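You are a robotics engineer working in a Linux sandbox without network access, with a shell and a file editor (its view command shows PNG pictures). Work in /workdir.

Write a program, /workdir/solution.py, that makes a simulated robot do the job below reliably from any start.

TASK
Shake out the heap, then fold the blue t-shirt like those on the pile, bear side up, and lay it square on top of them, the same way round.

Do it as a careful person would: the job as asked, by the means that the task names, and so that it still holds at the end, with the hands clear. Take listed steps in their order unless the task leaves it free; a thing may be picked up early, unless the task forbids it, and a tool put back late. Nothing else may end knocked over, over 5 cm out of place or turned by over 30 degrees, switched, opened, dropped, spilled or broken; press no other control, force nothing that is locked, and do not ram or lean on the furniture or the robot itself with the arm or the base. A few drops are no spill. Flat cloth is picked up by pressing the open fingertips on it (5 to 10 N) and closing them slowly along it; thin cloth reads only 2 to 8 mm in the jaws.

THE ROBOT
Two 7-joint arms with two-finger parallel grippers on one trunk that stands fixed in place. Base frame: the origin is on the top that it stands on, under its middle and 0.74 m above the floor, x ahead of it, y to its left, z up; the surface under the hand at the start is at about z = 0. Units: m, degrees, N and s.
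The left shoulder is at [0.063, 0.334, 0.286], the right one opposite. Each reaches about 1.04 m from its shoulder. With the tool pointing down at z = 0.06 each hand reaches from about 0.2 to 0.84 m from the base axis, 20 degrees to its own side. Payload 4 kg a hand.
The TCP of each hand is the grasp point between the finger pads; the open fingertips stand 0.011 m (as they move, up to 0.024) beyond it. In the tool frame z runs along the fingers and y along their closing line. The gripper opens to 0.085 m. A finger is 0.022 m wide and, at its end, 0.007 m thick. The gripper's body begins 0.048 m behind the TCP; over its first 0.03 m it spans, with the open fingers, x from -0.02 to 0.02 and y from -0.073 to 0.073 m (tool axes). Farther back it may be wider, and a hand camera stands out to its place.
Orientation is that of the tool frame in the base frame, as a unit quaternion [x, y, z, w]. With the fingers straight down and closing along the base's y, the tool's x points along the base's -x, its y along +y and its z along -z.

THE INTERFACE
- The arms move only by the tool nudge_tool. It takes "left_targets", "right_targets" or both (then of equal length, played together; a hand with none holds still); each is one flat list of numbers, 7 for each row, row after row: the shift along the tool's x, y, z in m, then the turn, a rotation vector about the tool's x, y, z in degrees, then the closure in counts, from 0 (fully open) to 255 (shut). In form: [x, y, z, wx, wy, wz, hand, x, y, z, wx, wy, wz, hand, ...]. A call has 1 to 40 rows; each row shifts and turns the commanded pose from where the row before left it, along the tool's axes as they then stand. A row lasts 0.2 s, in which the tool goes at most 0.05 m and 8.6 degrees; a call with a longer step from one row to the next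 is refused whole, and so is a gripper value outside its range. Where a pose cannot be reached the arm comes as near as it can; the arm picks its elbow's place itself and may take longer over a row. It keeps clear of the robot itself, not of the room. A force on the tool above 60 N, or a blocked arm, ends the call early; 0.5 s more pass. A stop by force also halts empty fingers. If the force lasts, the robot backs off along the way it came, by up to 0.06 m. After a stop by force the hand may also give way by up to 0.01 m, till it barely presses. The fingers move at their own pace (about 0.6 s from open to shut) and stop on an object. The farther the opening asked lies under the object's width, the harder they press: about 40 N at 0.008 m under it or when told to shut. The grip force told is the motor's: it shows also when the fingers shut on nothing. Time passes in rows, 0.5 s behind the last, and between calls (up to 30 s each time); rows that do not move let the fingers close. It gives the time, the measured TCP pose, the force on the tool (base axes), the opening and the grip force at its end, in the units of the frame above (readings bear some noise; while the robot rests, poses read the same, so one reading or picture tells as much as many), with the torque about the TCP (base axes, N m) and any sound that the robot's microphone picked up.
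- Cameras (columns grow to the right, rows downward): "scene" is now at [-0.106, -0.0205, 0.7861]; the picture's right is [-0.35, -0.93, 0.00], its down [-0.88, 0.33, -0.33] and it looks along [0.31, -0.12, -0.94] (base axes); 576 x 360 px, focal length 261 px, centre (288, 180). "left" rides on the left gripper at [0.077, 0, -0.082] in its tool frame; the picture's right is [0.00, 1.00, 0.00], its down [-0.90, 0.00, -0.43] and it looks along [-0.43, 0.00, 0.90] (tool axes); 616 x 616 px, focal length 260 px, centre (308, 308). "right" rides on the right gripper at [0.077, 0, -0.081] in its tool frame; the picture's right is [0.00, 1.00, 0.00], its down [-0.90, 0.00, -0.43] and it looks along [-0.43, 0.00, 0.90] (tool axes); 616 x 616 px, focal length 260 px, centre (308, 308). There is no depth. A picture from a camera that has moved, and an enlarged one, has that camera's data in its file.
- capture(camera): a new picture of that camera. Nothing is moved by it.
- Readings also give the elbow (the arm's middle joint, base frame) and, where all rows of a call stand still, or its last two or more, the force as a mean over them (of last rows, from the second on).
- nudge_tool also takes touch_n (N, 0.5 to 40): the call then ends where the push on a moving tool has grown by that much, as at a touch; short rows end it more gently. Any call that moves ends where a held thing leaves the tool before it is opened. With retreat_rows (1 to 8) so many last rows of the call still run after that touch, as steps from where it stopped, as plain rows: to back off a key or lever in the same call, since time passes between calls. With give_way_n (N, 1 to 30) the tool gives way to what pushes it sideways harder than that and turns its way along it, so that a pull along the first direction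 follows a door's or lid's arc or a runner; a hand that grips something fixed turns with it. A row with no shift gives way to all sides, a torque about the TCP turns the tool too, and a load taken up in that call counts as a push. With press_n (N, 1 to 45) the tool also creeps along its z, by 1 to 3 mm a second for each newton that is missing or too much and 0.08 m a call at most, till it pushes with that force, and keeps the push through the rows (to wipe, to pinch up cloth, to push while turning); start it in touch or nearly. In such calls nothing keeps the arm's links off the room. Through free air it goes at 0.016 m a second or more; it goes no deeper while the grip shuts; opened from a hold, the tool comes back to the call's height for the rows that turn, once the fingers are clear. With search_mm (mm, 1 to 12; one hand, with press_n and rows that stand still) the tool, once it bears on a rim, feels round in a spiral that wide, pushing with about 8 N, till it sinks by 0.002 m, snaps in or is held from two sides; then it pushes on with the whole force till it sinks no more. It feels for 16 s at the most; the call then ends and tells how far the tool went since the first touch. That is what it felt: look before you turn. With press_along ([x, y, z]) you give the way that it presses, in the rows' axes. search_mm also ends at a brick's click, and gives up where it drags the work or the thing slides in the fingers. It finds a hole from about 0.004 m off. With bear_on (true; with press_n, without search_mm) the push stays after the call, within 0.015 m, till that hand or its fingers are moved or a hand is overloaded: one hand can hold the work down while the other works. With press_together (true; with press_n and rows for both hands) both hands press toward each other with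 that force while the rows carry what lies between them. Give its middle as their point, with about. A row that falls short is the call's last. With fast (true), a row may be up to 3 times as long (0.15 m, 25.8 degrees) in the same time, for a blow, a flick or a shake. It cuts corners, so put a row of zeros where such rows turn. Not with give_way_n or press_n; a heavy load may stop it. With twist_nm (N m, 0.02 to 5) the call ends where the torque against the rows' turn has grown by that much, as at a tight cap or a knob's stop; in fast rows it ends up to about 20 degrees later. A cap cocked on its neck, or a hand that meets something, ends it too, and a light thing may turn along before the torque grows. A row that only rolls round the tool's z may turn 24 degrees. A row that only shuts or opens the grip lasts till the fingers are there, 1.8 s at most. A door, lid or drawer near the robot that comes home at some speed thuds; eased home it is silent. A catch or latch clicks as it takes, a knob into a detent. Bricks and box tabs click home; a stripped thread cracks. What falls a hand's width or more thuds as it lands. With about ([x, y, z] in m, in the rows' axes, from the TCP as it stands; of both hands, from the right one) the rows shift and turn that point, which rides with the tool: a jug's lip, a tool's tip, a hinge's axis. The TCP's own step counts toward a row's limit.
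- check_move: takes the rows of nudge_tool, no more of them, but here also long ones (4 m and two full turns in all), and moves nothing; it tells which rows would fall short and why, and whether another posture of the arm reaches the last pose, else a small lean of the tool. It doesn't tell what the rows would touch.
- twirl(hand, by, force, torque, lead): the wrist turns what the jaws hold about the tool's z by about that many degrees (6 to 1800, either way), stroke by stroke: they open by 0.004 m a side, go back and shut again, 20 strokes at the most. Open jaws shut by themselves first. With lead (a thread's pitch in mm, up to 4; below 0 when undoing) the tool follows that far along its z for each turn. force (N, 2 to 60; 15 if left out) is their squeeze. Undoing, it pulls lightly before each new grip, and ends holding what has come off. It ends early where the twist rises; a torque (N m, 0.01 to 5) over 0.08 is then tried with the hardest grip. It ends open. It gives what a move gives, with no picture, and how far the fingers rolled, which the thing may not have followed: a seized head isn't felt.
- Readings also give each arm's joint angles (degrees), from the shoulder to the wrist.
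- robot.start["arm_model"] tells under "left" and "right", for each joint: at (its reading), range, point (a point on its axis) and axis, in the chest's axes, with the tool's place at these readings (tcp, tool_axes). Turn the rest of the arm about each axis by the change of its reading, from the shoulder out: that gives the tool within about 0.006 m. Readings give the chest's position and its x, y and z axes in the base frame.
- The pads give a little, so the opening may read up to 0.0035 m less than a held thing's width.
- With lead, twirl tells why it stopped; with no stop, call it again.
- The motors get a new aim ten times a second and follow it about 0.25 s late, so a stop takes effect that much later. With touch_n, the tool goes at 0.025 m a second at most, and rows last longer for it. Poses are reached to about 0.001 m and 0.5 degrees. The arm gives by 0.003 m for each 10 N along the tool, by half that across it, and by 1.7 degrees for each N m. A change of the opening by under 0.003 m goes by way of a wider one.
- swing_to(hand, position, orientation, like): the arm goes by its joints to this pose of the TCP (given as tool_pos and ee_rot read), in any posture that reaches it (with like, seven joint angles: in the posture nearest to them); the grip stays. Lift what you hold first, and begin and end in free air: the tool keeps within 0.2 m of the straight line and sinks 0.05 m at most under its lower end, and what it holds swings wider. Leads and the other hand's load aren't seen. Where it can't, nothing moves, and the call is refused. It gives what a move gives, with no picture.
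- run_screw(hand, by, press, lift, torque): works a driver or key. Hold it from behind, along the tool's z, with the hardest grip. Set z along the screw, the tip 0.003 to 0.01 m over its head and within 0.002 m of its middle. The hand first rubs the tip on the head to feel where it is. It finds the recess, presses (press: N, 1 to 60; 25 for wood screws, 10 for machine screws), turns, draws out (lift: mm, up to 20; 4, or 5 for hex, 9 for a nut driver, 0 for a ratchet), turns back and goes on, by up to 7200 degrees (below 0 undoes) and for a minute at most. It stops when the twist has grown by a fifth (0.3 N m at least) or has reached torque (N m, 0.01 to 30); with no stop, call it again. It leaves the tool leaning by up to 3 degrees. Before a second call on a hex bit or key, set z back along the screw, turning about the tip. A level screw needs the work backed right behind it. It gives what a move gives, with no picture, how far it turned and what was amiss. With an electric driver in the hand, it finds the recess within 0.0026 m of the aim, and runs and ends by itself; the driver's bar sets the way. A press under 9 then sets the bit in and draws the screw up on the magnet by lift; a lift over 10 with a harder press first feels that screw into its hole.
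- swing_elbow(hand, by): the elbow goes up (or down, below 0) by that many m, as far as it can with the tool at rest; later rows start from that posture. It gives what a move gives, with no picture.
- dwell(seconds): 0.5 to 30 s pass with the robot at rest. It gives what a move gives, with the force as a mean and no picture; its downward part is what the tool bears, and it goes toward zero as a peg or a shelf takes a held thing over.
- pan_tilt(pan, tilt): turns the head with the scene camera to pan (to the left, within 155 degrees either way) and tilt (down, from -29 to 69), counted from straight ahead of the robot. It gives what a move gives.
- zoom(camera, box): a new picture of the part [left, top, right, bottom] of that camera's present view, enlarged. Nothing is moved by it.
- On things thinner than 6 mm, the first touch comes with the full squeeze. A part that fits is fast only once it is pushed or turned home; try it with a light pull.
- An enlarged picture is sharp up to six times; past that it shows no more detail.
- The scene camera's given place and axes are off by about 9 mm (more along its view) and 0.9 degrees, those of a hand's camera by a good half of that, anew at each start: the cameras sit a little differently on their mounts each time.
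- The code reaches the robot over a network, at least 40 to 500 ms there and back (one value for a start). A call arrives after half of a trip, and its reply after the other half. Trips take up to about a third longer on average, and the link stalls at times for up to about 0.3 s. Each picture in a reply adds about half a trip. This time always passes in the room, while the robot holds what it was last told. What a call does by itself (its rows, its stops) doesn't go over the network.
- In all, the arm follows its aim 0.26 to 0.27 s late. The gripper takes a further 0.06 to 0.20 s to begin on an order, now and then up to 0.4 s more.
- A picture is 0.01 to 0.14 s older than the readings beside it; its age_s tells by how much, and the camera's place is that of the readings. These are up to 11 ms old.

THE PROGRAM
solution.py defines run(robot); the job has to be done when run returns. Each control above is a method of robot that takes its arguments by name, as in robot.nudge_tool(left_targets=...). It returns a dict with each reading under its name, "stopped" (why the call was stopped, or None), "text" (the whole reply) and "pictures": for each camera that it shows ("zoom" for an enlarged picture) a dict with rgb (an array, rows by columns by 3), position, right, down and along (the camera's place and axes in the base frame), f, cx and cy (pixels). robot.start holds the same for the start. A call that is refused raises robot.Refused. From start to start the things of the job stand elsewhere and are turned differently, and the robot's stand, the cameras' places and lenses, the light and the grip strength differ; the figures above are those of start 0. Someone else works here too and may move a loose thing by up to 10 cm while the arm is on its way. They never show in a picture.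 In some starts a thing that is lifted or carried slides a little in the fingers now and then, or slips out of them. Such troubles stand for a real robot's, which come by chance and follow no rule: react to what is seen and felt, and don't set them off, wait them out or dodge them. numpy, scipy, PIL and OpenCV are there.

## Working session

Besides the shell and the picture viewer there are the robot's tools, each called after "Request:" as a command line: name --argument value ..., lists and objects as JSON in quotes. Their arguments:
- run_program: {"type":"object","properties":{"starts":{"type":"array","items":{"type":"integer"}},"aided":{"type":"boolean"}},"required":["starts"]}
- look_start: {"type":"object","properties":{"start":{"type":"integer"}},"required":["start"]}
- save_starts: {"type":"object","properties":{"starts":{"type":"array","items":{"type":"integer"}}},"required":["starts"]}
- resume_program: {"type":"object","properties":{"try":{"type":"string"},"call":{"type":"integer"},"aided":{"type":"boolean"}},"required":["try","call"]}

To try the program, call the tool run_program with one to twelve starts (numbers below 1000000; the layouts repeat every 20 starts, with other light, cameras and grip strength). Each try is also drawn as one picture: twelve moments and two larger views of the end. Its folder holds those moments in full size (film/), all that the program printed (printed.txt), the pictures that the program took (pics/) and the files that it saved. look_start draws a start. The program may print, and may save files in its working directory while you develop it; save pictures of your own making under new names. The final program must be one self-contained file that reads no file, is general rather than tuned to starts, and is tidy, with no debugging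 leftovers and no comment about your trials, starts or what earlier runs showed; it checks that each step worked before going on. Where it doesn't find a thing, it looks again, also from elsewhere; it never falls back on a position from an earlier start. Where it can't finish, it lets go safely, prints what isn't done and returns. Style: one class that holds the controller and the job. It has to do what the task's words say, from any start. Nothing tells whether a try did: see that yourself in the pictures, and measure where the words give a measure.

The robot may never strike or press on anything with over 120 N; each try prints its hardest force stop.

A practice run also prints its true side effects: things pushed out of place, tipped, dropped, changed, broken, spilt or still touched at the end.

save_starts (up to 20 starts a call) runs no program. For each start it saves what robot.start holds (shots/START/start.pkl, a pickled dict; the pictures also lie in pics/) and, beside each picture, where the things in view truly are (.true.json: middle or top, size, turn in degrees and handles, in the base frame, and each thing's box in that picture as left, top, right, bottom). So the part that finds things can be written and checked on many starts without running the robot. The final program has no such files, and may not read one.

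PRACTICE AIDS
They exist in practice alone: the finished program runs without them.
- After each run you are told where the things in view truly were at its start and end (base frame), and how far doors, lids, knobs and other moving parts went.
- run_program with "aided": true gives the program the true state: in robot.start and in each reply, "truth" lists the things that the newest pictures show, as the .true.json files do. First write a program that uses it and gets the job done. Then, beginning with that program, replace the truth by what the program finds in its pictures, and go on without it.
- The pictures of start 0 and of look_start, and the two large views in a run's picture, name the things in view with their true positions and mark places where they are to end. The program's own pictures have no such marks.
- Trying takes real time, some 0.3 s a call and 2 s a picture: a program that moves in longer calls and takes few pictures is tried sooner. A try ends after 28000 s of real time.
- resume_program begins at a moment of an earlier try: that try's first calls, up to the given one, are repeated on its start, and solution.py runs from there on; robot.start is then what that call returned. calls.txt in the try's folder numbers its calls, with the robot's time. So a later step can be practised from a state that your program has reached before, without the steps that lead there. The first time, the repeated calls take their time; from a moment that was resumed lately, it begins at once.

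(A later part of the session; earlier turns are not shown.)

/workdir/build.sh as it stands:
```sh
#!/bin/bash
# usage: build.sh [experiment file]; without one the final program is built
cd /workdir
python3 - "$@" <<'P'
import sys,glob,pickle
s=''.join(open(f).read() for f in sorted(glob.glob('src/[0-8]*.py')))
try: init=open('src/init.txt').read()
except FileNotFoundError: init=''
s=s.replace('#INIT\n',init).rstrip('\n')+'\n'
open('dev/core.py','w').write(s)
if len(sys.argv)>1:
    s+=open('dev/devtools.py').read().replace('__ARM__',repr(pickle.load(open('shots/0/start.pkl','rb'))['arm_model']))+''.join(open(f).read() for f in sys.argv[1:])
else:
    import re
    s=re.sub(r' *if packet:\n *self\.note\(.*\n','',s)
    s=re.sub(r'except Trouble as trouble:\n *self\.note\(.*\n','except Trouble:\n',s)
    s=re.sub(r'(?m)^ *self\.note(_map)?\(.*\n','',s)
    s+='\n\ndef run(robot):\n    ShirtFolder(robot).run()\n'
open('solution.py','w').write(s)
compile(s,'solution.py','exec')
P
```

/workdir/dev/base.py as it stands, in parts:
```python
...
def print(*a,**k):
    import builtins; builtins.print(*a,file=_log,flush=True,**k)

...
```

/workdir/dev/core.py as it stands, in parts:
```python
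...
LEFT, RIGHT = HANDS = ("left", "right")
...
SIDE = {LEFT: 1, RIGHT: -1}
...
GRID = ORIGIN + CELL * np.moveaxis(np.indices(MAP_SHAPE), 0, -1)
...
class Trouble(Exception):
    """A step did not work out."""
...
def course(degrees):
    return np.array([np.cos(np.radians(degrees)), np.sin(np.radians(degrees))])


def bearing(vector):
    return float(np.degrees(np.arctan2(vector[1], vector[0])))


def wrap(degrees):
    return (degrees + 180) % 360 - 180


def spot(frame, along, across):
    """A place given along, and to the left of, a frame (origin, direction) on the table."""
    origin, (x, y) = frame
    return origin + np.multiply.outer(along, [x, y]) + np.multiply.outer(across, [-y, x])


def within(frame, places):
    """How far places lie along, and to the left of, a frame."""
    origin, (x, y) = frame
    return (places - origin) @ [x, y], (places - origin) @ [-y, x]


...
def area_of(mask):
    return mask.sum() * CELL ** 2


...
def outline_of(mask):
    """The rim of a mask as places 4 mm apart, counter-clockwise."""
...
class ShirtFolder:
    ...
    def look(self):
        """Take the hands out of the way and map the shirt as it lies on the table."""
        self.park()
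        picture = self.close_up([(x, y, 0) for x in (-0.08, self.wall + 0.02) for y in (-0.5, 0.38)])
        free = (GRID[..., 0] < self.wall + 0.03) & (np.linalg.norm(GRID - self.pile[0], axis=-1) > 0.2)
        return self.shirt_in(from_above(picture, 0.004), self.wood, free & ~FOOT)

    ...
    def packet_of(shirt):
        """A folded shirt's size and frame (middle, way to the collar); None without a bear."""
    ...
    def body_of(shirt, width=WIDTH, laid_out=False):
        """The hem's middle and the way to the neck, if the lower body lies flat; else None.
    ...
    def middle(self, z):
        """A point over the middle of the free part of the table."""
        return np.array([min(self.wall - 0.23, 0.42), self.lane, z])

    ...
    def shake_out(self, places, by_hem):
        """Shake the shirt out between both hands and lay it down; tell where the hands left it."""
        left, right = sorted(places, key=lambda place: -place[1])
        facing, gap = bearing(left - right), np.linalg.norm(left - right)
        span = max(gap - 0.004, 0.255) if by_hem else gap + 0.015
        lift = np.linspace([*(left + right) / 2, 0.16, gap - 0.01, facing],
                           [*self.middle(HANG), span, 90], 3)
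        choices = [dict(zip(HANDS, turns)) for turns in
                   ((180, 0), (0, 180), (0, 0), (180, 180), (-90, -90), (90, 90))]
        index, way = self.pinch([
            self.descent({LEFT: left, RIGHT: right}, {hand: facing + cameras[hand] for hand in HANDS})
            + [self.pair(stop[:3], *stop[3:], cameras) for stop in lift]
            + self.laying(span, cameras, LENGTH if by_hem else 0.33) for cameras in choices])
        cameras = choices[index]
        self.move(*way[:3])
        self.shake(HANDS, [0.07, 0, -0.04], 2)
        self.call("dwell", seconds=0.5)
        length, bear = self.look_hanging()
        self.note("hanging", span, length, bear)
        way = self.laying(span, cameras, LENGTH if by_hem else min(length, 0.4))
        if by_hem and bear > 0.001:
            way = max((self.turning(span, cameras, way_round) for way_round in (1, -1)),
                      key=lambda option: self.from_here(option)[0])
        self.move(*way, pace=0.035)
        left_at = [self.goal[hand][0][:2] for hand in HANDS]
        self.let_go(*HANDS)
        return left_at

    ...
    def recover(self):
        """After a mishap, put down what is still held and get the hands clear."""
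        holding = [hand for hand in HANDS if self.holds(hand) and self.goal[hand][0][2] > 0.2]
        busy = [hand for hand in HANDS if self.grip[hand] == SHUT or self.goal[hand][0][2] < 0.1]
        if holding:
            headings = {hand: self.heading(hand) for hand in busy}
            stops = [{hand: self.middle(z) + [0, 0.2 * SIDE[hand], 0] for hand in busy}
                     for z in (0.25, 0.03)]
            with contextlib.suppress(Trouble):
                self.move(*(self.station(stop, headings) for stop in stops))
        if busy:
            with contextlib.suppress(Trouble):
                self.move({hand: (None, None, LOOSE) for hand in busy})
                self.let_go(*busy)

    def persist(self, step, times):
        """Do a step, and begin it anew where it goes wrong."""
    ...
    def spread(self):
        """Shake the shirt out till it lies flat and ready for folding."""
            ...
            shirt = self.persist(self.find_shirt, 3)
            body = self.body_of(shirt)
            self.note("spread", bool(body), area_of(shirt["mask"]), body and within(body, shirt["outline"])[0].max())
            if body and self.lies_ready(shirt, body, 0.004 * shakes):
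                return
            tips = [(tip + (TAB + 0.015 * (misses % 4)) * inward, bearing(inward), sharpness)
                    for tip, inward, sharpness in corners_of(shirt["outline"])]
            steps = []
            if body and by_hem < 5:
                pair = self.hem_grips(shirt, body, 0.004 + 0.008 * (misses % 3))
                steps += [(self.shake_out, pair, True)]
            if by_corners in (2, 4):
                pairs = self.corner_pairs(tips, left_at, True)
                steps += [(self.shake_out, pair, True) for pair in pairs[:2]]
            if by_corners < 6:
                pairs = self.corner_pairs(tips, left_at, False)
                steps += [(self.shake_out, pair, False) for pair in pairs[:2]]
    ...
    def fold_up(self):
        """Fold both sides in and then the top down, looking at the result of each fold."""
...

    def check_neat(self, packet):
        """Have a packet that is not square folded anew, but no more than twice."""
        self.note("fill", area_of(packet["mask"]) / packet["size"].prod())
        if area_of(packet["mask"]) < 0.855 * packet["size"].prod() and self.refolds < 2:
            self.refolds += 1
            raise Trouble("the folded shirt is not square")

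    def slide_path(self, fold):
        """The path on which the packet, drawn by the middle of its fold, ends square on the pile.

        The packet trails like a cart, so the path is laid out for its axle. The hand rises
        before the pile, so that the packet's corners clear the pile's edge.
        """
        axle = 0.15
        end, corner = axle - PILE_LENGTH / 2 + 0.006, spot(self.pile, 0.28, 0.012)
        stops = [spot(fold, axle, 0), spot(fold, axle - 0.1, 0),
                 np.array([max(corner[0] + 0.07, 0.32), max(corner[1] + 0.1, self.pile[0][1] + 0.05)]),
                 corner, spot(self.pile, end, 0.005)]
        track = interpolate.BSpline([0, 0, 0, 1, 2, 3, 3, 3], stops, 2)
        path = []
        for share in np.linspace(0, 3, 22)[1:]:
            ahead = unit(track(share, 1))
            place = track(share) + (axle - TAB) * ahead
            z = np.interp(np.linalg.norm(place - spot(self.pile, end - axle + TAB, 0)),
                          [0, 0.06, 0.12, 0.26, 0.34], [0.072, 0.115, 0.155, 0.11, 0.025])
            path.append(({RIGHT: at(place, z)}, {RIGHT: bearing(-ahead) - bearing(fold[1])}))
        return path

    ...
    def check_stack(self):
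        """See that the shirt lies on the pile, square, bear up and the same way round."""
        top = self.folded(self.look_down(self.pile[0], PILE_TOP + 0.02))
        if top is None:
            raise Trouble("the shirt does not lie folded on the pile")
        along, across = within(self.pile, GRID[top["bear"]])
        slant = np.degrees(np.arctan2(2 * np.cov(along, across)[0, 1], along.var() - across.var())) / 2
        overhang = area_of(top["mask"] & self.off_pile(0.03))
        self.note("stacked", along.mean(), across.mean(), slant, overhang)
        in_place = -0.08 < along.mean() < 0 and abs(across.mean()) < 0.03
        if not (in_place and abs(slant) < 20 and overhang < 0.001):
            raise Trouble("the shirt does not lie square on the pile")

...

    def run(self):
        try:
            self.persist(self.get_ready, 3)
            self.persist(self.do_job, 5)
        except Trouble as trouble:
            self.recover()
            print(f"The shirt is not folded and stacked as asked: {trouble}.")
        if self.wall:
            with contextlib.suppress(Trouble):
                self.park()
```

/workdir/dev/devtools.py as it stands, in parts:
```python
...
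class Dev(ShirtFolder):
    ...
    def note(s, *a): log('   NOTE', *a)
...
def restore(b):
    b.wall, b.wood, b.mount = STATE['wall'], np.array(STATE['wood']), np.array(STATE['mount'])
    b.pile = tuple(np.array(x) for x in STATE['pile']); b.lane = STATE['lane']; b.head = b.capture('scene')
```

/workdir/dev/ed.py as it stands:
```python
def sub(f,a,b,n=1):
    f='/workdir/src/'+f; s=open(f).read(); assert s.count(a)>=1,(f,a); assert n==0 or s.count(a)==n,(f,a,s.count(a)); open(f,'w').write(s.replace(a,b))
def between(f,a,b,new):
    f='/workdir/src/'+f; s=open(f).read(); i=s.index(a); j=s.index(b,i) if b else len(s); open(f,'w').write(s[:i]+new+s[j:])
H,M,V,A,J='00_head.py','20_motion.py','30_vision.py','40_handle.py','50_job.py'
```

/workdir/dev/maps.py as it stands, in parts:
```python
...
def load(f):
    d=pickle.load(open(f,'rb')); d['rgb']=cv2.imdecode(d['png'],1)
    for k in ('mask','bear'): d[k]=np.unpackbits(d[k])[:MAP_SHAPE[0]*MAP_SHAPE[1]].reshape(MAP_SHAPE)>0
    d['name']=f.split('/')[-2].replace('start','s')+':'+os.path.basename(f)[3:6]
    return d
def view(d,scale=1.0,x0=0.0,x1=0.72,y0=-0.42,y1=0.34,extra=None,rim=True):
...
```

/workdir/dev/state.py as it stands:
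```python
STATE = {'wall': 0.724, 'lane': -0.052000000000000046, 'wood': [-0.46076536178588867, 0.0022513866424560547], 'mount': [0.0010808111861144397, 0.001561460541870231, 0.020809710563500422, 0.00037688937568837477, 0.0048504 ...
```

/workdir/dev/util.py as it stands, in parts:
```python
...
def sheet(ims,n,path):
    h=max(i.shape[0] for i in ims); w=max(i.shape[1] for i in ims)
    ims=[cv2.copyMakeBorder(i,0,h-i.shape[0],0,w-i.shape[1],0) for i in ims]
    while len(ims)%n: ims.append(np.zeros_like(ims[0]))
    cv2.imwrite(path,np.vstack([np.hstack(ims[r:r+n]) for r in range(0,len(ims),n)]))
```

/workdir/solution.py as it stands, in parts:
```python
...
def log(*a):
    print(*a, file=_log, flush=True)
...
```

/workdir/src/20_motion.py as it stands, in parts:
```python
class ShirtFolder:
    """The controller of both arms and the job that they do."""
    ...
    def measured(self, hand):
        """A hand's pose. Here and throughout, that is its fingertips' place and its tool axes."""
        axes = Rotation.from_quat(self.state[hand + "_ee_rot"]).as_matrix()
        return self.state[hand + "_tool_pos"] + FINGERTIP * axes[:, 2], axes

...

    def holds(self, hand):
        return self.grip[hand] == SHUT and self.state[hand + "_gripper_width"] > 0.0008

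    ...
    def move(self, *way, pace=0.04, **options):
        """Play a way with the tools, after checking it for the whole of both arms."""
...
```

View /workdir/pics/b.png

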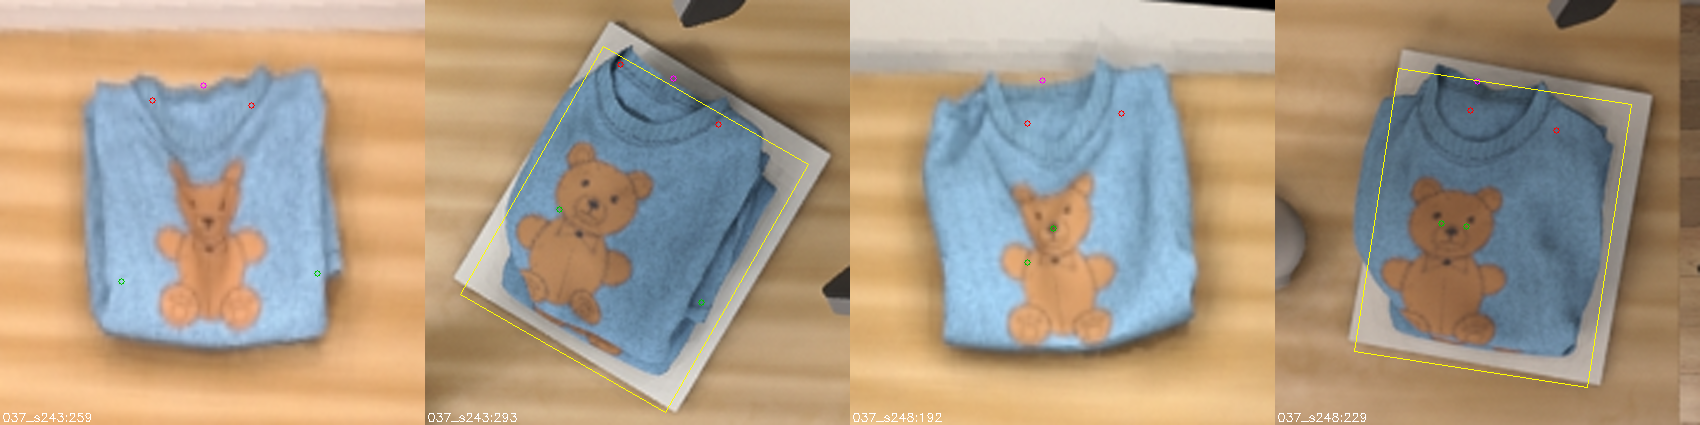

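View /workdir/pics/a.png

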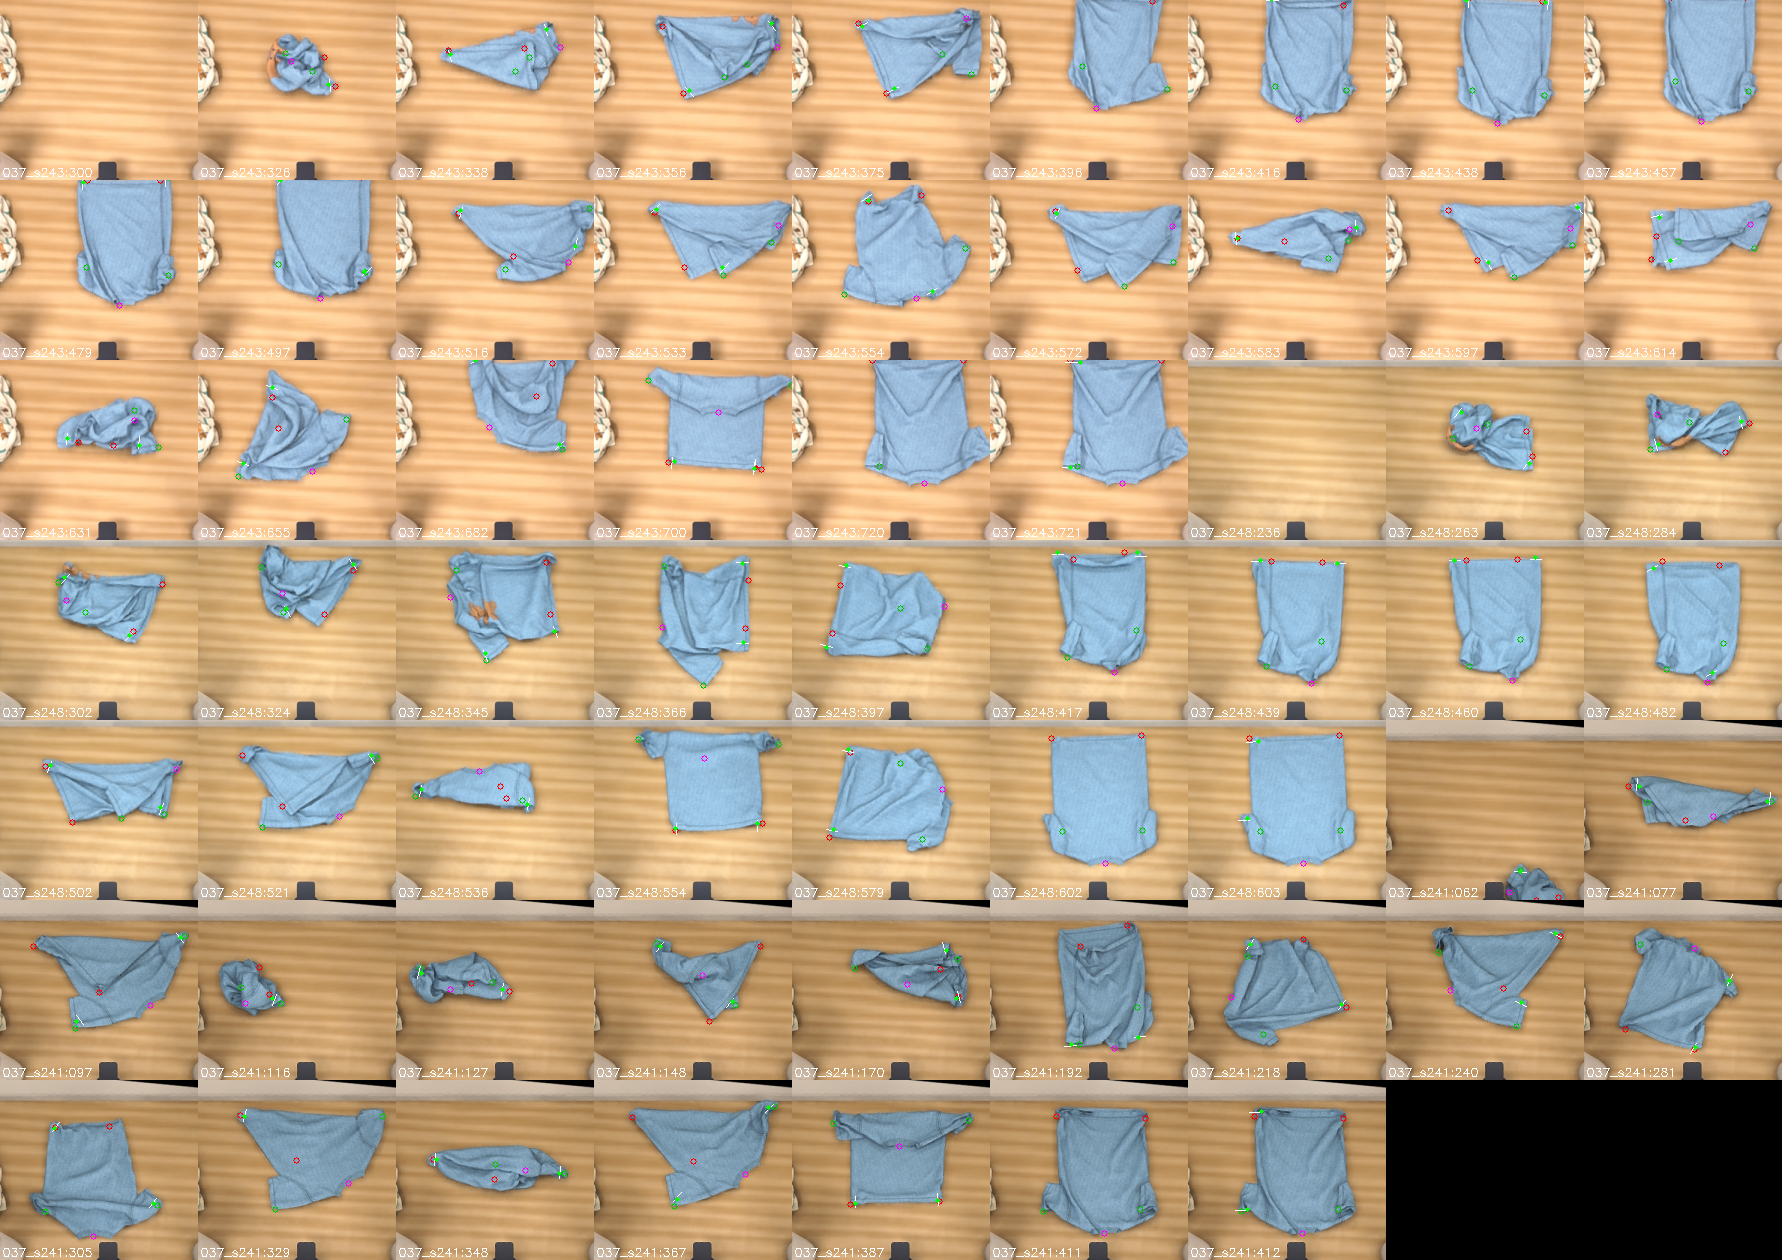

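```bash
cd /workdir && cat > dev/yaw.py <<'E'
# yaw of neck-middle, on the table and on the pile: yaw.py RUN...
import sys,re; sys.path.insert(0,'/workdir/dev')
from maps import *
R=[]
for d in [d for r in sys.argv[1:] for d in sorted(glob.glob(f'/workdir/runs/{r}_start*'))]:
    n=0;flat=pk=None;done=set()
    for l in open(d+'/log.txt'):
        m=re.match(r'\[(\d+)\]',l)
        if m: n=int(m.group(1))
        if 'NOTE sleeves' in l: flat=n
        if 'NOTE fill' in l: pk=n; fill=float(l.split()[-1])
        if 'NOTE stacked' in l and pk and flat and pk not in done:
            done.add(pk); st=[float(x) for x in l.split()[2:]]
            F,P,S=(load(f'{d}/map{k:03d}.pkl') for k in (flat,pk,n))
            if not S['truth']: continue
            T=lambda D,name='blue t-shirt':next(t for t in D['truth'] if t['name']==name)
            sh=lambda D:dict(mask=D['mask'],bear=D['bear'],outline=outline_of(D['mask']),middle=GRID[D['mask']].mean(0))
            body=ShirtFolder.body_of(sh(F),laid_out=True); p=ShirtFolder.packet_of(sh(P))
            key=[k for k in T(S) if k in('middle','center','pos','centre')][0]
            top=T(S,'folded blue t-shirt'); tk=[k for k in top if 'turn' in k or 'yaw' in k][0]
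            fr=(np.array(top[key][:2]),course(top[tk]+90))
            nb=lambda D:bearing(np.array(T(D)['neck'][:2])-T(D)[key][:2])
            r=[area_of(F['mask']),within(body,np.array(T(F)['neck'][:2]))[1],fill,*p['size'],wrap(nb(P)-bearing(p['frame'][1])),wrap(nb(S)-bearing(fr[1])),st[2],st[1],*within(fr,np.array(T(S)[key][:2])),wrap(bearing(S['pile'][1])-bearing(fr[1])),bearing(fr[1]),T(S)['top_z']]
            R.append(r); print(d[-12:],'area %.3f neck %+.3f | fill %.2f size %.3f %.3f yaw %+5.1f | yaw %+5.1f bear %+5.1f %+.3f off %+.3f %+.3f pile err %+.1f dir %+.0f top %.3f'%tuple(r), T(S).get('size'), T(S).get(tk))
R=np.array(R); print(R.mean(0).round(3)); print(R.std(0).round(3)); print(T(S))
E
python3 dev/yaw.py 036 037
python3 - <<'E'
import glob,re
for d in sorted(glob.glob('/workdir/runs/0[23][0-9]_start*/log.txt')):
    s=''
    for l in open(d):
        if 'NOTE spread' in l:
            p=l.split(); s+=(' H%.0f'%(1000*float(p[3])) if p[2]=='True' else ' c')
        elif 'NOTE hanging' in l:
            p=l.split()
            if float(p[2])<0.28 and float(p[4])>0.001: s+='t'
        elif 'NOTE trouble' in l: s+='!'
        elif 'NOTE sleeves' in l: s+=' OK'
    if s.count('H')>2: print(d[14:26],s)
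E
```

```text
036_start212 area 0.140 neck -0.003 | fill 0.89 size 0.221 0.210 yaw  -2.8 | yaw  -1.0 bear  -6.9 +0.014 off +0.006 +0.000 pile err +1.0 dir -1 top 0.087 None None
036_start214 area 0.134 neck +0.001 | fill 0.89 size 0.226 0.223 yaw  -0.7 | yaw  +7.3 bear +13.0 +0.004 off +0.013 -0.008 pile err +1.0 dir -1 top 0.094 None None
036_start215 area 0.137 neck +0.003 | fill 0.92 size 0.222 0.196 yaw  -5.2 | yaw -14.1 bear  -5.8 -0.002 off -0.004 -0.001 pile err -1.0 dir +3 top 0.097 None None
036_start216 area 0.131 neck +0.026 | fill 0.89 size 0.226 0.204 yaw  -8.7 | yaw  -9.7 bear  -4.8 -0.007 off -0.004 -0.008 pile err +0.8 dir +25 top 0.092 None None
036_start217 area 0.133 neck +0.002 | fill 0.89 size 0.211 0.200 yaw  -7.2 | yaw  -2.1 bear  +4.7 +0.020 off -0.015 +0.012 pile err -0.2 dir +18 top 0.088 None None
036_start218 area 0.135 neck +0.004 | fill 0.91 size 0.218 0.196 yaw  -7.1 | yaw  -5.6 bear  -1.4 -0.003 off +0.002 -0.003 pile err -0.1 dir -21 top 0.092 None None
036_start219 area 0.139 neck +0.000 | fill 0.91 size 0.229 0.201 yaw  -7.3 | yaw  -2.8 bear  +4.3 +0.017 off +0.001 +0.023 pile err -0.8 dir +13 top 0.085 None None
036_start221 area 0.129 neck +0.007 | fill 0.91 size 0.232 0.214 yaw  -6.1 | yaw  +7.5 bear  +5.0 +0.014 off +0.002 +0.008 pile err +0.8 dir -22 top 0.097 None None
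036_start222 area 0.134 neck +0.007 | fill 0.93 size 0.222 0.219 yaw  -0.9 | yaw  -3.0 bear  -0.6 -0.006 off +0.006 -0.003 pile err -0.4 dir +21 top 0.087 None None
036_start224 area 0.134 neck -0.005 | fill 0.91 size 0.214 0.195 yaw  -8.4 | yaw  -2.7 bear  +5.3 -0.000 off +0.000 -0.004 pile err -0.4 dir -19 top 0.089 None None
036_start225 area 0.137 neck -0.001 | fill 0.95 size 0.222 0.182 yaw  -1.7 | yaw  +3.2 bear  +5.2 -0.005 off +0.003 -0.006 pile err +0.4 dir +9 top 0.087 None None
037_start240 area 0.135 neck +0.004 | fill 0.91 size 0.223 0.194 yaw  -4.3 | yaw  +3.7 bear  +5.6 +0.003 off +0.010 +0.002 pile err -0.7 dir +11 top 0.092 None None
037_start241 area 0.128 neck +0.014 | fill 0.89 size 0.216 0.210 yaw  -6.8 | yaw -14.5 bear -13.0 -0.018 off -0.001 -0.011 pile err +0.1 dir -22 top 0.094 None None
037_start242 area 0.139 neck +0.016 | fill 0.93 size 0.216 0.196 yaw -11.0 | yaw  -7.8 bear  -0.1 +0.005 off -0.004 +0.000 pile err -0.3 dir +21 top 0.092 None None
037_start243 area 0.133 neck +0.003 | fill 0.91 size 0.219 0.202 yaw  -0.4 | yaw +12.3 bear  +7.9 +0.034 off +0.010 +0.013 pile err -1.0 dir -29 top 0.089 None None
037_start243 area 0.137 neck +0.000 | fill 0.89 size 0.218 0.184 yaw  -8.7 | yaw  -5.8 bear  +1.9 -0.009 off -0.006 -0.004 pile err -0.7 dir -29 top 0.087 None None
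037_start244 area 0.135 neck +0.013 | fill 0.94 size 0.208 0.194 yaw  -8.6 | yaw -10.2 bear  -6.3 -0.004 off +0.014 -0.000 pile err -0.1 dir -19 top 0.090 None None
037_start245 area 0.132 neck -0.001 | fill 0.90 size 0.219 0.197 yaw  -7.8 | yaw  -6.4 bear  -3.4 +0.007 off +0.001 +0.008 pile err -0.5 dir +9 top 0.093 None None
037_start246 area 0.135 neck +0.007 | fill 0.88 size 0.216 0.204 yaw  +4.8 | yaw  +3.7 bear  +4.8 -0.000 off +0.015 -0.004 pile err -0.3 dir +27 top 0.097 None None
037_start247 area 0.136 neck +0.004 | fill 0.90 size 0.224 0.228 yaw  +2.6 | yaw  -0.1 bear  -2.8 -0.002 off -0.003 -0.001 pile err +0.1 dir +15 top 0.089 None None
037_start248 area 0.138 neck +0.004 | fill 0.91 size 0.224 0.211 yaw  -2.4 | yaw  +6.5 bear  +7.9 +0.031 off +0.006 +0.014 pile err +0.2 dir -9 top 0.100 None None
037_start248 area 0.136 neck +0.010 | fill 0.90 size 0.223 0.200 yaw  -2.2 | yaw  -3.5 bear  +3.7 +0.004 off +0.007 -0.009 pile err +0.3 dir -9 top 0.094 None None
037_start249 area 0.138 neck +0.012 | fill 0.88 size 0.217 0.216 yaw  -6.4 | yaw  -9.9 bear  -3.9 -0.005 off -0.008 -0.008 pile err +1.2 dir +17 top 0.090 None None
037_start250 area 0.138 neck -0.000 | fill 0.91 size 0.225 0.205 yaw  -5.7 | yaw  -8.7 bear  -8.9 +0.003 off +0.017 -0.004 pile err +0.0 dir +0 top 0.092 None None
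037_start251 area 0.125 neck +0.009 | fill 0.88 size 0.226 0.196 yaw  -4.2 | yaw  -4.4 bear  -6.0 -0.001 off -0.006 -0.006 pile err -1.0 dir +1 top 0.100 None None
[ 1.350e-01  5.000e-03  9.050e-01  2.210e-01  2.030e-01 -4.697e+00
 -2.713e+00  2.120e-01  4.000e-03  3.000e-03 -0.000e+00 -6.100e-02
  3.600e-01  9.200e-02]
[4.0000e-03 7.0000e-03 1.8000e-02 5.0000e-03 1.1000e-02 3.7830e+00
 6.8280e+00 6.1640e+00 1.2000e-02 8.0000e-03 8.0000e-03 6.4300e-01
 1.7332e+01 4.0000e-03]
{'name': 'blue t-shirt', 'centre': [0.061, -0.565, 0.066], 'corners': [[-0.022, -0.466, 0.054], [-0.012, -0.661, 0.061], [0.149, -0.677, 0.059], [0.149, -0.464, 0.058]], 'top_z': 0.1, 'own_corners': [[0.116, -0.558, 0.059], [0.143, -0.614, 0.061], [0.093, -0.642, 0.07], [0.069, -0.51, 0.074]], 'lies_open': 0.29, 'neck': [0.179, -0.572, 0.061]}
023_start101  c c c H107 H117 H135 OK
023_start103  c c H101t H111 H140 OK
023_start104  c c c H103 H126 OK c c c H112t H93
023_start105  c c c H104 H121 H132 OK
023_start107  c c H99t H107 H137 OK
023_start112  c c H108t H118 H136 OK
023_start115  c c H104t H110 H133 OK
023_start117  c c c H101 H116 H123 OK c c c
023_start118  c c H108t H106 H130 OK c c c
024_start122  c c c H106t H104 H134 OK
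024_start126  c c c H112t H111 H137 OK
024_start128  c c c c c c c H103 H122 H128 OK
024_start129  c c c c H108t H118! H123 H133 OK
024_start133  c c c H107t H105 H136 OK
024_start137  c c c H108t H104 H136 OK
024_start138  c c c H105t H116t H99 H135 OK
036_start212  c c c H107! H107 H126 H129 H140 OK
036_start213  c c H115! c c c c c H112t H106! H108! H109! H111! H115! H117! H124! H126! H127! H130! H132! H133! H134! H134! H135! H134 c H101t H108 H133 OK c c c ct
036_start215  c c c H105t H101 H137 OK
036_start216  c c c H109 H126 H131 OK
036_start217  c c c H102 H121! H116 H133 OK
036_start218  c c H100t H106 H135 OK
036_start219  c c c H101! H125 H139 OK
036_start221  c c c H108 H118 H138 OK!!!! c H115! c ct c H105 H129 OK
036_start224  c c c H103! c c c ct H95 H102 H106 H110 H112 H112 c H104 H121 H134 OK!
036_start225  c c c H107t H107 H137 OK
037_start240  c c c c H128t H108 H135 OK
037_start241  c c c! c c c c H111t c ct H98t c c c c H104 H128 OK
037_start243  c c H116! c ct H78 H93 H96 H133 OK c c c c H109 H111 H116 H116 H121 H120 c c c c c c c! ct H80 c H106 H137 OK
037_start244  c c c H102 H125 H128 H134 H135 OK
037_start245  c c c H107! c c H103t H108 H134 OK c c c c H103 H120 H128 H131 H132 H131 c! c c H109t H100! H98 H132 OK
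037_start246  c c c H107 H127 H134 H135 OK c c c c H110t H101 H135 OK
037_start247  c c c H108t H105 H136 OK
037_start248  c c c H100 H138 OK c c c c H99 ct H96 H102 H103 H105 H107 c c c H111t H109 H136 OK
037_start250  c c c c! ct H105 H130 H138 OK
```

```bash
cd /workdir && cat > dev/rect.py <<'E'
import sys,re; sys.path.insert(0,'/workdir/dev')
from maps import *
R=[];ims=[]
for d in [d for r in sys.argv[1:] for d in sorted(glob.glob(f'/workdir/runs/{r}_start*'))]:
    S=load(sorted(glob.glob(d+'/map*.pkl'))[-1])
    T=lambda D,name='blue t-shirt':next(t for t in D['truth'] if t['name']==name)
    try: top=T(S,'folded blue t-shirt')
    except StopIteration: continue
    fr=(np.array(top['centre'][:2]),course(top[[k for k in top if 'turn' in k or 'yaw' in k][0]]+90))
    C=np.array(within(fr,np.array(T(S)['corners'])[:,:2])).T
    e=np.roll(C,-1,0)-C
    print(d[-12:],[round((bearing(v)+45)%90-45) for v in e],np.linalg.norm(e,axis=1).round(3),C.mean(0).round(3),np.abs(C).max(0).round(3))
    x,y=S['pile'][0]
    def ex(im,px):
        cv2.polylines(im,[np.array([px(p) for p in T(S)['corners']])],True,(0,0,255))
    ims.append(view(S,1.6,x-0.17,x+0.17,y-0.17,y+0.17,rim=False,extra=ex)[:270,:270])
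print(top)
util.sheet(ims,6,'/workdir/pics/a.png')
E
python3 dev/rect.py 036 037
```

```text
036_start212 [2, 0, 3, 5] [0.18  0.199 0.197 0.194] [0.008 0.005] [0.112 0.107]
036_start213 [-13, -30, -14, -12] [0.316 0.274 0.399 0.264] [0.43 0.45] [0.601 0.652]
036_start214 [5, 3, 7, 11] [0.186 0.177 0.211 0.172] [ 0.009 -0.006] [0.108 0.109]
036_start215 [-8, -9, -8, -7] [0.191 0.186 0.198 0.183] [ 0.    -0.008] [0.111 0.113]
036_start216 [6, -3, 2, 5] [0.172 0.175 0.198 0.186] [-0.007 -0.009] [0.105 0.106]
036_start217 [-1, 2, 13, 2] [0.186 0.216 0.192 0.169] [-0.008  0.013] [0.111 0.11 ]
036_start218 [-2, -2, -3, -7] [0.196 0.172 0.181 0.175] [ 0.009 -0.004] [0.106 0.095]
036_start219 [3, 1, 2, 4] [0.175 0.2   0.184 0.203] [0.006 0.017] [0.11  0.112]
036_start221 [12, 9, 15, -1] [0.2   0.182 0.171 0.179] [0.012 0.012] [0.116 0.123]
036_start222 [2, -1, 1, 5] [0.2   0.178 0.219 0.183] [ 0.005 -0.005] [0.097 0.112]
036_start224 [-4, -1, -3, -16] [0.212 0.177 0.167 0.176] [ 0.02  -0.007] [0.116 0.102]
036_start225 [2, 3, 6, 7] [0.161 0.208 0.174 0.195] [ 0.006 -0.001] [0.116 0.094]
037_start240 [2, 7, 5, 2] [0.181 0.201 0.164 0.193] [0.018 0.005] [0.123 0.095]
037_start241 [-11, -10, -11, -11] [0.197 0.178 0.195 0.177] [ 0.01 -0.02] [0.121 0.126]
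037_start242 [3, 4, 6, 4] [0.183 0.195 0.183 0.187] [0.003 0.003] [0.108 0.1  ]
037_start243 [-3, 0, -2, -7] [0.196 0.184 0.173 0.178] [ 0.002 -0.004] [0.101 0.1  ]
037_start244 [-4, -3, -4, -3] [0.194 0.184 0.193 0.183] [ 0.017 -0.003] [0.117 0.101]
037_start245 [0, 1, -1, -5] [0.187 0.188 0.166 0.192] [ 0.016 -0.001] [0.113 0.096]
037_start246 [3, 3, 5, 1] [0.179 0.19  0.17  0.184] [ 0.02  -0.004] [0.121 0.096]
037_start247 [4, -5, 1, 5] [0.183 0.186 0.218 0.195] [-0.004 -0.01 ] [0.106 0.118]
037_start248 [-3, -1, 0, -2] [0.198 0.191 0.194 0.18 ] [ 0.016 -0.011] [0.116 0.109]
037_start249 [-8, 3, 10, -2] [0.197 0.215 0.18  0.156] [ 0.004 -0.002] [0.113 0.102]
037_start250 [-9, -3, -4, -10] [0.199 0.195 0.176 0.18 ] [ 0.018 -0.004] [0.117 0.112]
037_start251 [2, -7, -1, 0] [0.195 0.162 0.213 0.171] [-0.001 -0.008] [0.087 0.119]
{'name': 'folded blue t-shirt', 'centre': [0.067, -0.559, 0.04], 'size': [0.189, 0.229, 0.021], 'yaw': -89.0, 'tilt': 0, 'foot_top_z': [0.03, 0.051]}
```

View /workdir/pics/a.png

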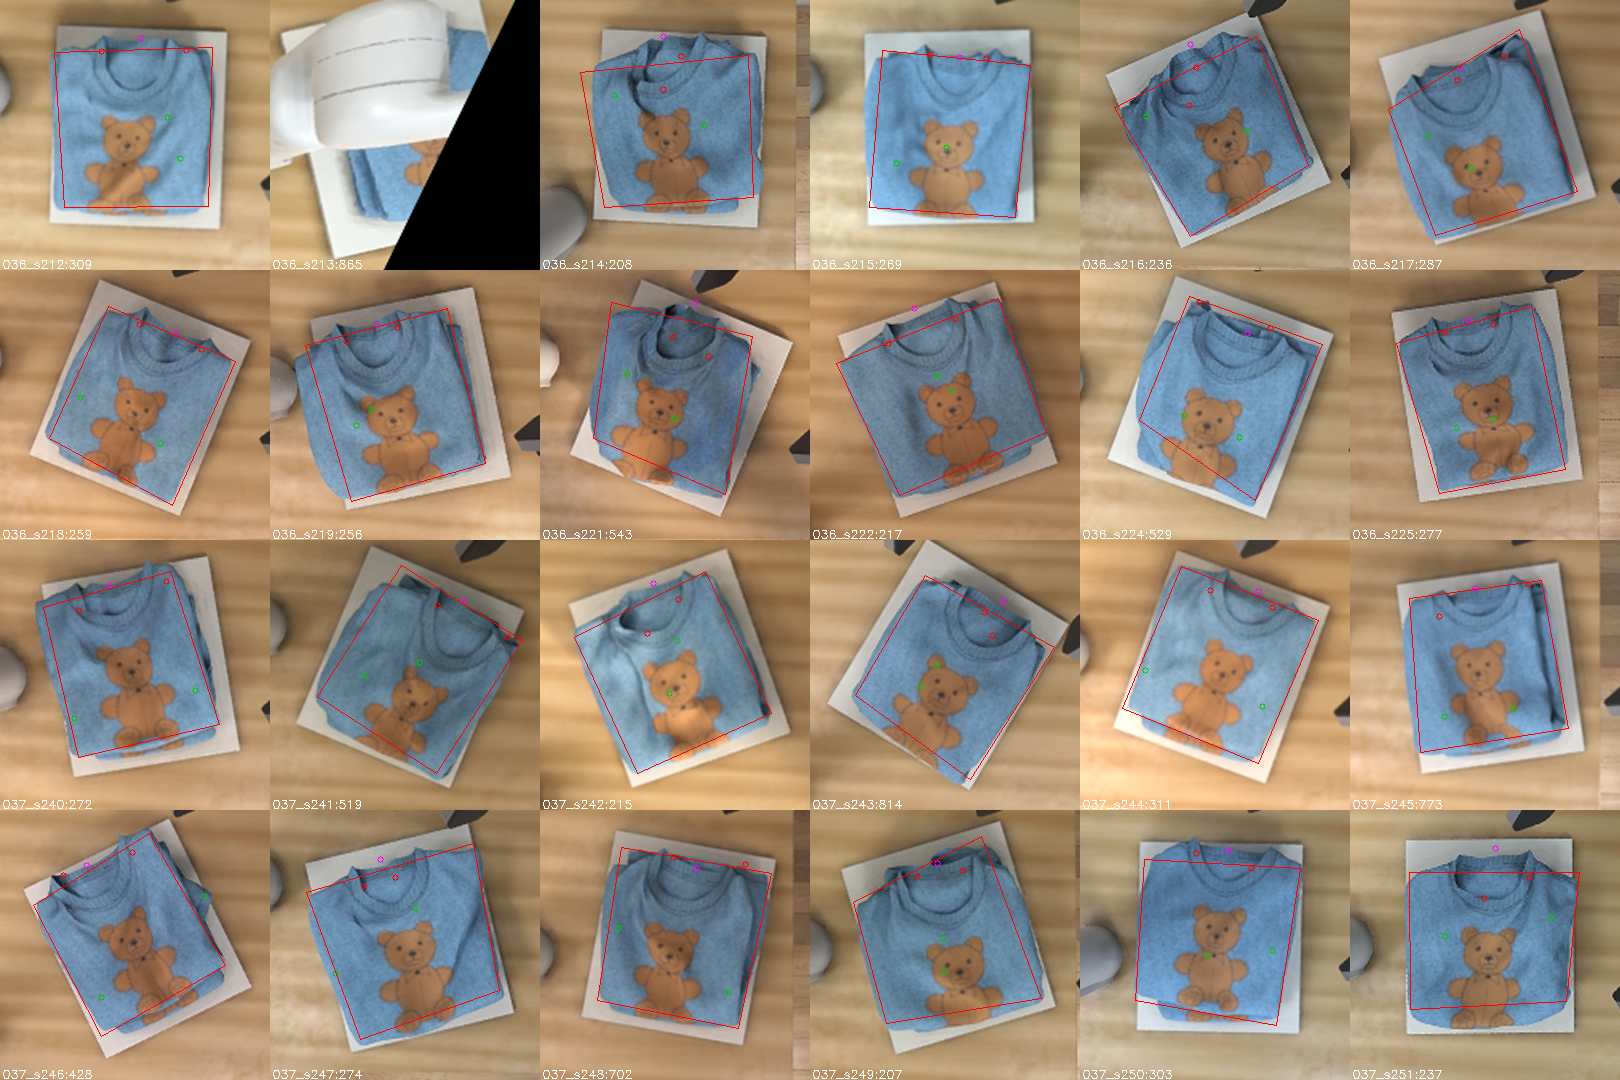

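```bash
cd /workdir && cat > /tmp/e.py <<'E'
import sys; sys.path.insert(0,'/workdir/dev')
from ed import *
sub(J,'''            stops = [{hand: self.middle(z) + [0, 0.2 * SIDE[hand], 0] for hand in busy}
''','''            out = self.span() / 2 - 0.01 if len(holding) == 2 else 0.2
            stops = [{hand: self.middle(z) + [0, out * SIDE[hand], 0] for hand in busy}
''')
sub(M,'''    def holds(self, hand):''','''    def span(self):
        return np.linalg.norm(self.measured(LEFT)[0] - self.measured(RIGHT)[0])

    def holds(self, hand):''')
sub(A,'''        cameras = choices[index]
        self.move(*way[:3])
''','''        cameras = choices[index]
        if span > gap + 0.03:
            self.move(way[0])
            self.move(*way[1:3], touch_n=12)  # there may be less cloth between the hands than that
        else:
            self.move(*way[:3])
''')
sub(J,'by_hem < 5','by_hem < 4')
between(J,'    def check_neat(','    def slide_path(','')
between(J,'''        in_place = -0.08''','''    def run(self)''','''        in_place = -0.08 < along.mean() < 0 and abs(across.mean()) < 0.045
        if not (in_place and abs(slant) < 18 and overhang < 0.001):
            raise Trouble("the shirt does not lie square on the pile")
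        return abs(across.mean()) < 0.035 and abs(slant) < 10

    def insist(self, neat):
        """Have work that is passable but not neat done anew, though no more than twice."""
        if not neat and self.refolds < 2:
            self.refolds += 1
            raise Trouble("the folded shirt is not neat")

    def do_job(self):
        self.spread()
        packet = self.fold_up()
        self.note("fill", area_of(packet["mask"]) / packet["size"].prod())
        self.insist(area_of(packet["mask"]) > 0.855 * packet["size"].prod())
        self.persist(self.stack, 2)
        with contextlib.suppress(Trouble):
            self.persist(self.smooth_out, 2)
        self.insist(self.persist(self.check_stack, 2))

''')
sub(J,'''"""See that the shirt lies on the pile, square, bear up and the same way round."""''','''"""See that the shirt lies on the pile, bear up and the same way round; tell if neatly."""''')
sub(J,'self.persist(self.do_job, 5)','self.persist(self.do_job, 6)')
E
python3 /tmp/e.py; ls dev; grep -l STATE dev/* /tmp/*.py 2>/dev/null | head; sed -n 612,618p runs/037_start243/calls.txt | cut -c1-120
```

```text
all.py
base.py
core.py
devtools.py
e1.py
e10.py
e11.py
e12.py
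e13.py
e14.py
e2.py
e3.py
e4.py
e5.py
e6.py
e7.py
e8.py
e9.py
ed.py
fake.py
kin.py
lg.sh
m2.py
m3.py
m4.py
m5.py
m6.py
m7.py
m8.py
maps.py
moved.py
notes.sh
once.py
par.py
pics.py
piles.py
rect.py
replan.py
retravel.py
roll.py
sl.py
st.sh
state.py
sw.py
swings.py
t.py
travels.py
util.py
walls.py
x.py
x30.py
x31.py
yaw.py
dev/devtools.py
dev/st.sh
dev/state.py
dev/x30.py
dev/x31.py
612 1545.2 s swing_to
613 1547.3 s swing_to
614 1547.5 s zoom
615 1552.9 s swing_to
616 1555.2 s swing_to
617 1556.3 s swing_elbow
618 1560.7 s swing_to
```

```bash
cd /workdir && cat dev/st.sh; cat dev/x31.py; cat > dev/x32.py <<'E'

def main(b):
    restore(b)
    b.look()
    try:
        b.shake_out([np.array([0.523,0.115]),np.array([0.354,0.068])], True)
    except Trouble as t:
        b.note('trouble', t); b.recover()
    b.look()
E
dev/st.sh runs/037_start243/map614.pkl; cat dev/state.py
```

```text
#!/bin/bash
# writes dev/state.py from a try's last map
cd /workdir; python3 -c "
import pickle,glob,numpy as np
d=pickle.load(open(sorted(glob.glob('runs/$1/map*.pkl'))[-1],'rb'))
print('STATE =',dict(wall=d['wall'],lane=float(d.get('lane',-0.03)),wood=d['wood'].tolist(),mount=d['mount'].tolist(),pile=[np.array(x).tolist() for x in d['pile']]))" > dev/state.py
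STATES={204:{'wall': 0.584, 'wood': [-0.5238072872161865, 0.030841469764709473], 'mount': [-0.0043889669005158245, 0.005431215545683743, -0.0034525459438853575, -0.0054864471317307255, -0.010640308221777648, 0.003310392602382516], 'pile': [[0.02992161363363266, -0.5848742723464966], [0.9480891535557837, -0.31800464919538135]], 'lane': -0.05}}
def tops(b,tag):
    b.capture('scene')
    T=[t for t in b.state['truth'] if t['name']=='folded blue t-shirt']
    s=b.truth(); w=lambda p:np.round(1000*np.array(within(b.pile,np.array(p[:2])))).astype(int)
    print(tag,'top',[w(t['centre']) for t in T if t['centre'][2]>0.03],'ours',w(s['centre']),'neck',w(s['neck']),'hem',[(w(c),c[2]) for c in s['own_corners'][:2]],s['top_z'],s['lies_open'])
def slide_path(self, fold):
    axle = 0.15
    end, corner = axle - PILE_LENGTH / 2 + 0.006, spot(self.pile, 0.28, 0.012)
    stops = [spot(fold, axle, 0), spot(fold, axle - 0.1, 0),
             np.array([max(corner[0] + 0.07, 0.32), max(corner[1] + 0.1, self.pile[0][1] + 0.05)]),
             corner, spot(self.pile, end, 0.005)]
    track = interpolate.BSpline([0, 0, 0, 1, 2, 3, 3, 3], stops, 2)
    path = []
    for share in np.linspace(0, 3, 22)[1:]:
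        ahead = unit(track(share, 1))
        place = track(share) + (axle - TAB) * ahead
        z = np.interp(np.linalg.norm(place - spot(self.pile, end - axle + TAB, 0)), *PROFILE)
        path.append(({RIGHT: at(place, z)}, {RIGHT: bearing(-ahead) - bearing(fold[1])}))
    return path
def main(b):
    global STATE
    if KEY in STATES: STATE=STATES[KEY]; restore(b)
    else:
        bare=b.survey(); b.lane=-0.05; b.calibrate(bare); b.find_pile()
        print('STATE=',dict(wall=b.wall,wood=np.round(b.wood.astype(float),3).tolist(),mount=b.mount.round(4).tolist(),pile=[x.round(4).tolist() for x in b.pile],lane=b.lane))
    packet = b.folded(b.look())
    frame = packet["middle"], packet["frame"][1]
    along, across = within(frame, packet["outline"])
    fold = spot(frame, along[np.abs(across) < 0.015].min() + 0.002, 0), frame[1]
    way = b.take_edges({RIGHT: (fold[0], bearing(-fold[1]))}, slide_path(b,fold), rounded=True)
    b.move(*way[:14], pace=0.025); tops(b,'before')
    b.move(*way[14:], pace=0.025)
    b.smooth_off({RIGHT: bearing(-b.pile[1])}); tops(b,'off')
    b.smooth_out(); tops(b,'out')
    b.look_down(b.pile[0], PILE_TOP + 0.02)Traceback (most recent call last):
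  File "<string>", line 3, in <module>
    d=pickle.load(open(sorted(glob.glob('runs/runs/037_start243/map614.pkl/map*.pkl'))[-1],'rb'))
                       ~~~~~~~~~~~~~~~~~~~~~~~~~~~~~~~~~~~~~~~~~~~~~~~~~~~~~~~~~~~~~~~^^^^
IndexError: list index out of range
```

```bash
cd /workdir && dev/st.sh 037_start249 && cat > dev/x32.py <<'E'

def main(b):
    restore(b)
    shirt = b.look(); body = b.body_of(shirt)
    try:
        b.shake_out(spot(body, 0.02, np.array([0.14, -0.035])), True)
    except Trouble as t:
        b.note('trouble', t); b.recover()
    b.look()
E
./build.sh dev/state.py dev/x32.py
```

```text
(no output)
```

Request:
resume_program --try "037_start249" --call 107 --aided true

```text
start 249: the program ran to its end; ended at 324 s after 26 calls; force stops 0; side effects: none; picture: runs/038_start249/film.png
truly, at the start (base frame, m): blue t-shirt middle [0.109, -0.093, 0.032], its own corners (two of the hem, then the upper outer ends) [[0.105, -0.014, 0.001], [0.114, -0.086, 0.001], [0.011, -0.142, 0.001], [0.186, -0.038, 0.001]], the middle of its top edge [0.087, -0.177, 0.005], 20% lying open; folded blue t-shirt middle [0.072, -0.561, 0.04], turned -73.0 degrees; folded blue t-shirt middle [0.081, -0.55, 0.019], turned -75.0 degrees; stacking board middle [0.076, -0.555, 0.005], turned -74.0 degrees
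truly, at the end (base frame, m): blue t-shirt middle [0.393, 0.009, 0.016], its own corners (two of the hem, then the upper outer ends) [[0.389, 0.073, 0.014], [0.402, -0.102, 0.041], [0.488, -0.178, 0.006], [0.45, 0.167, 0.014]], the middle of its top edge [0.315, -0.026, 0.004], 29% lying open; guest towel middle [0.347, 0.449, 0.023], its own corners [[0.472, 0.478, 0.001], [0.359, 0.49, 0.004], [0.201, 0.506, 0.003], [0.334, 0.406, 0.017]], 18% lying open; folded blue t-shirt middle [0.072, -0.561, 0.04], turned -73.0 degrees; folded blue t-shirt middle [0.081, -0.55, 0.019], turned -75.0 degrees; stacking board middle [0.076, -0.555, 0.005], turned -74.0 degrees
```

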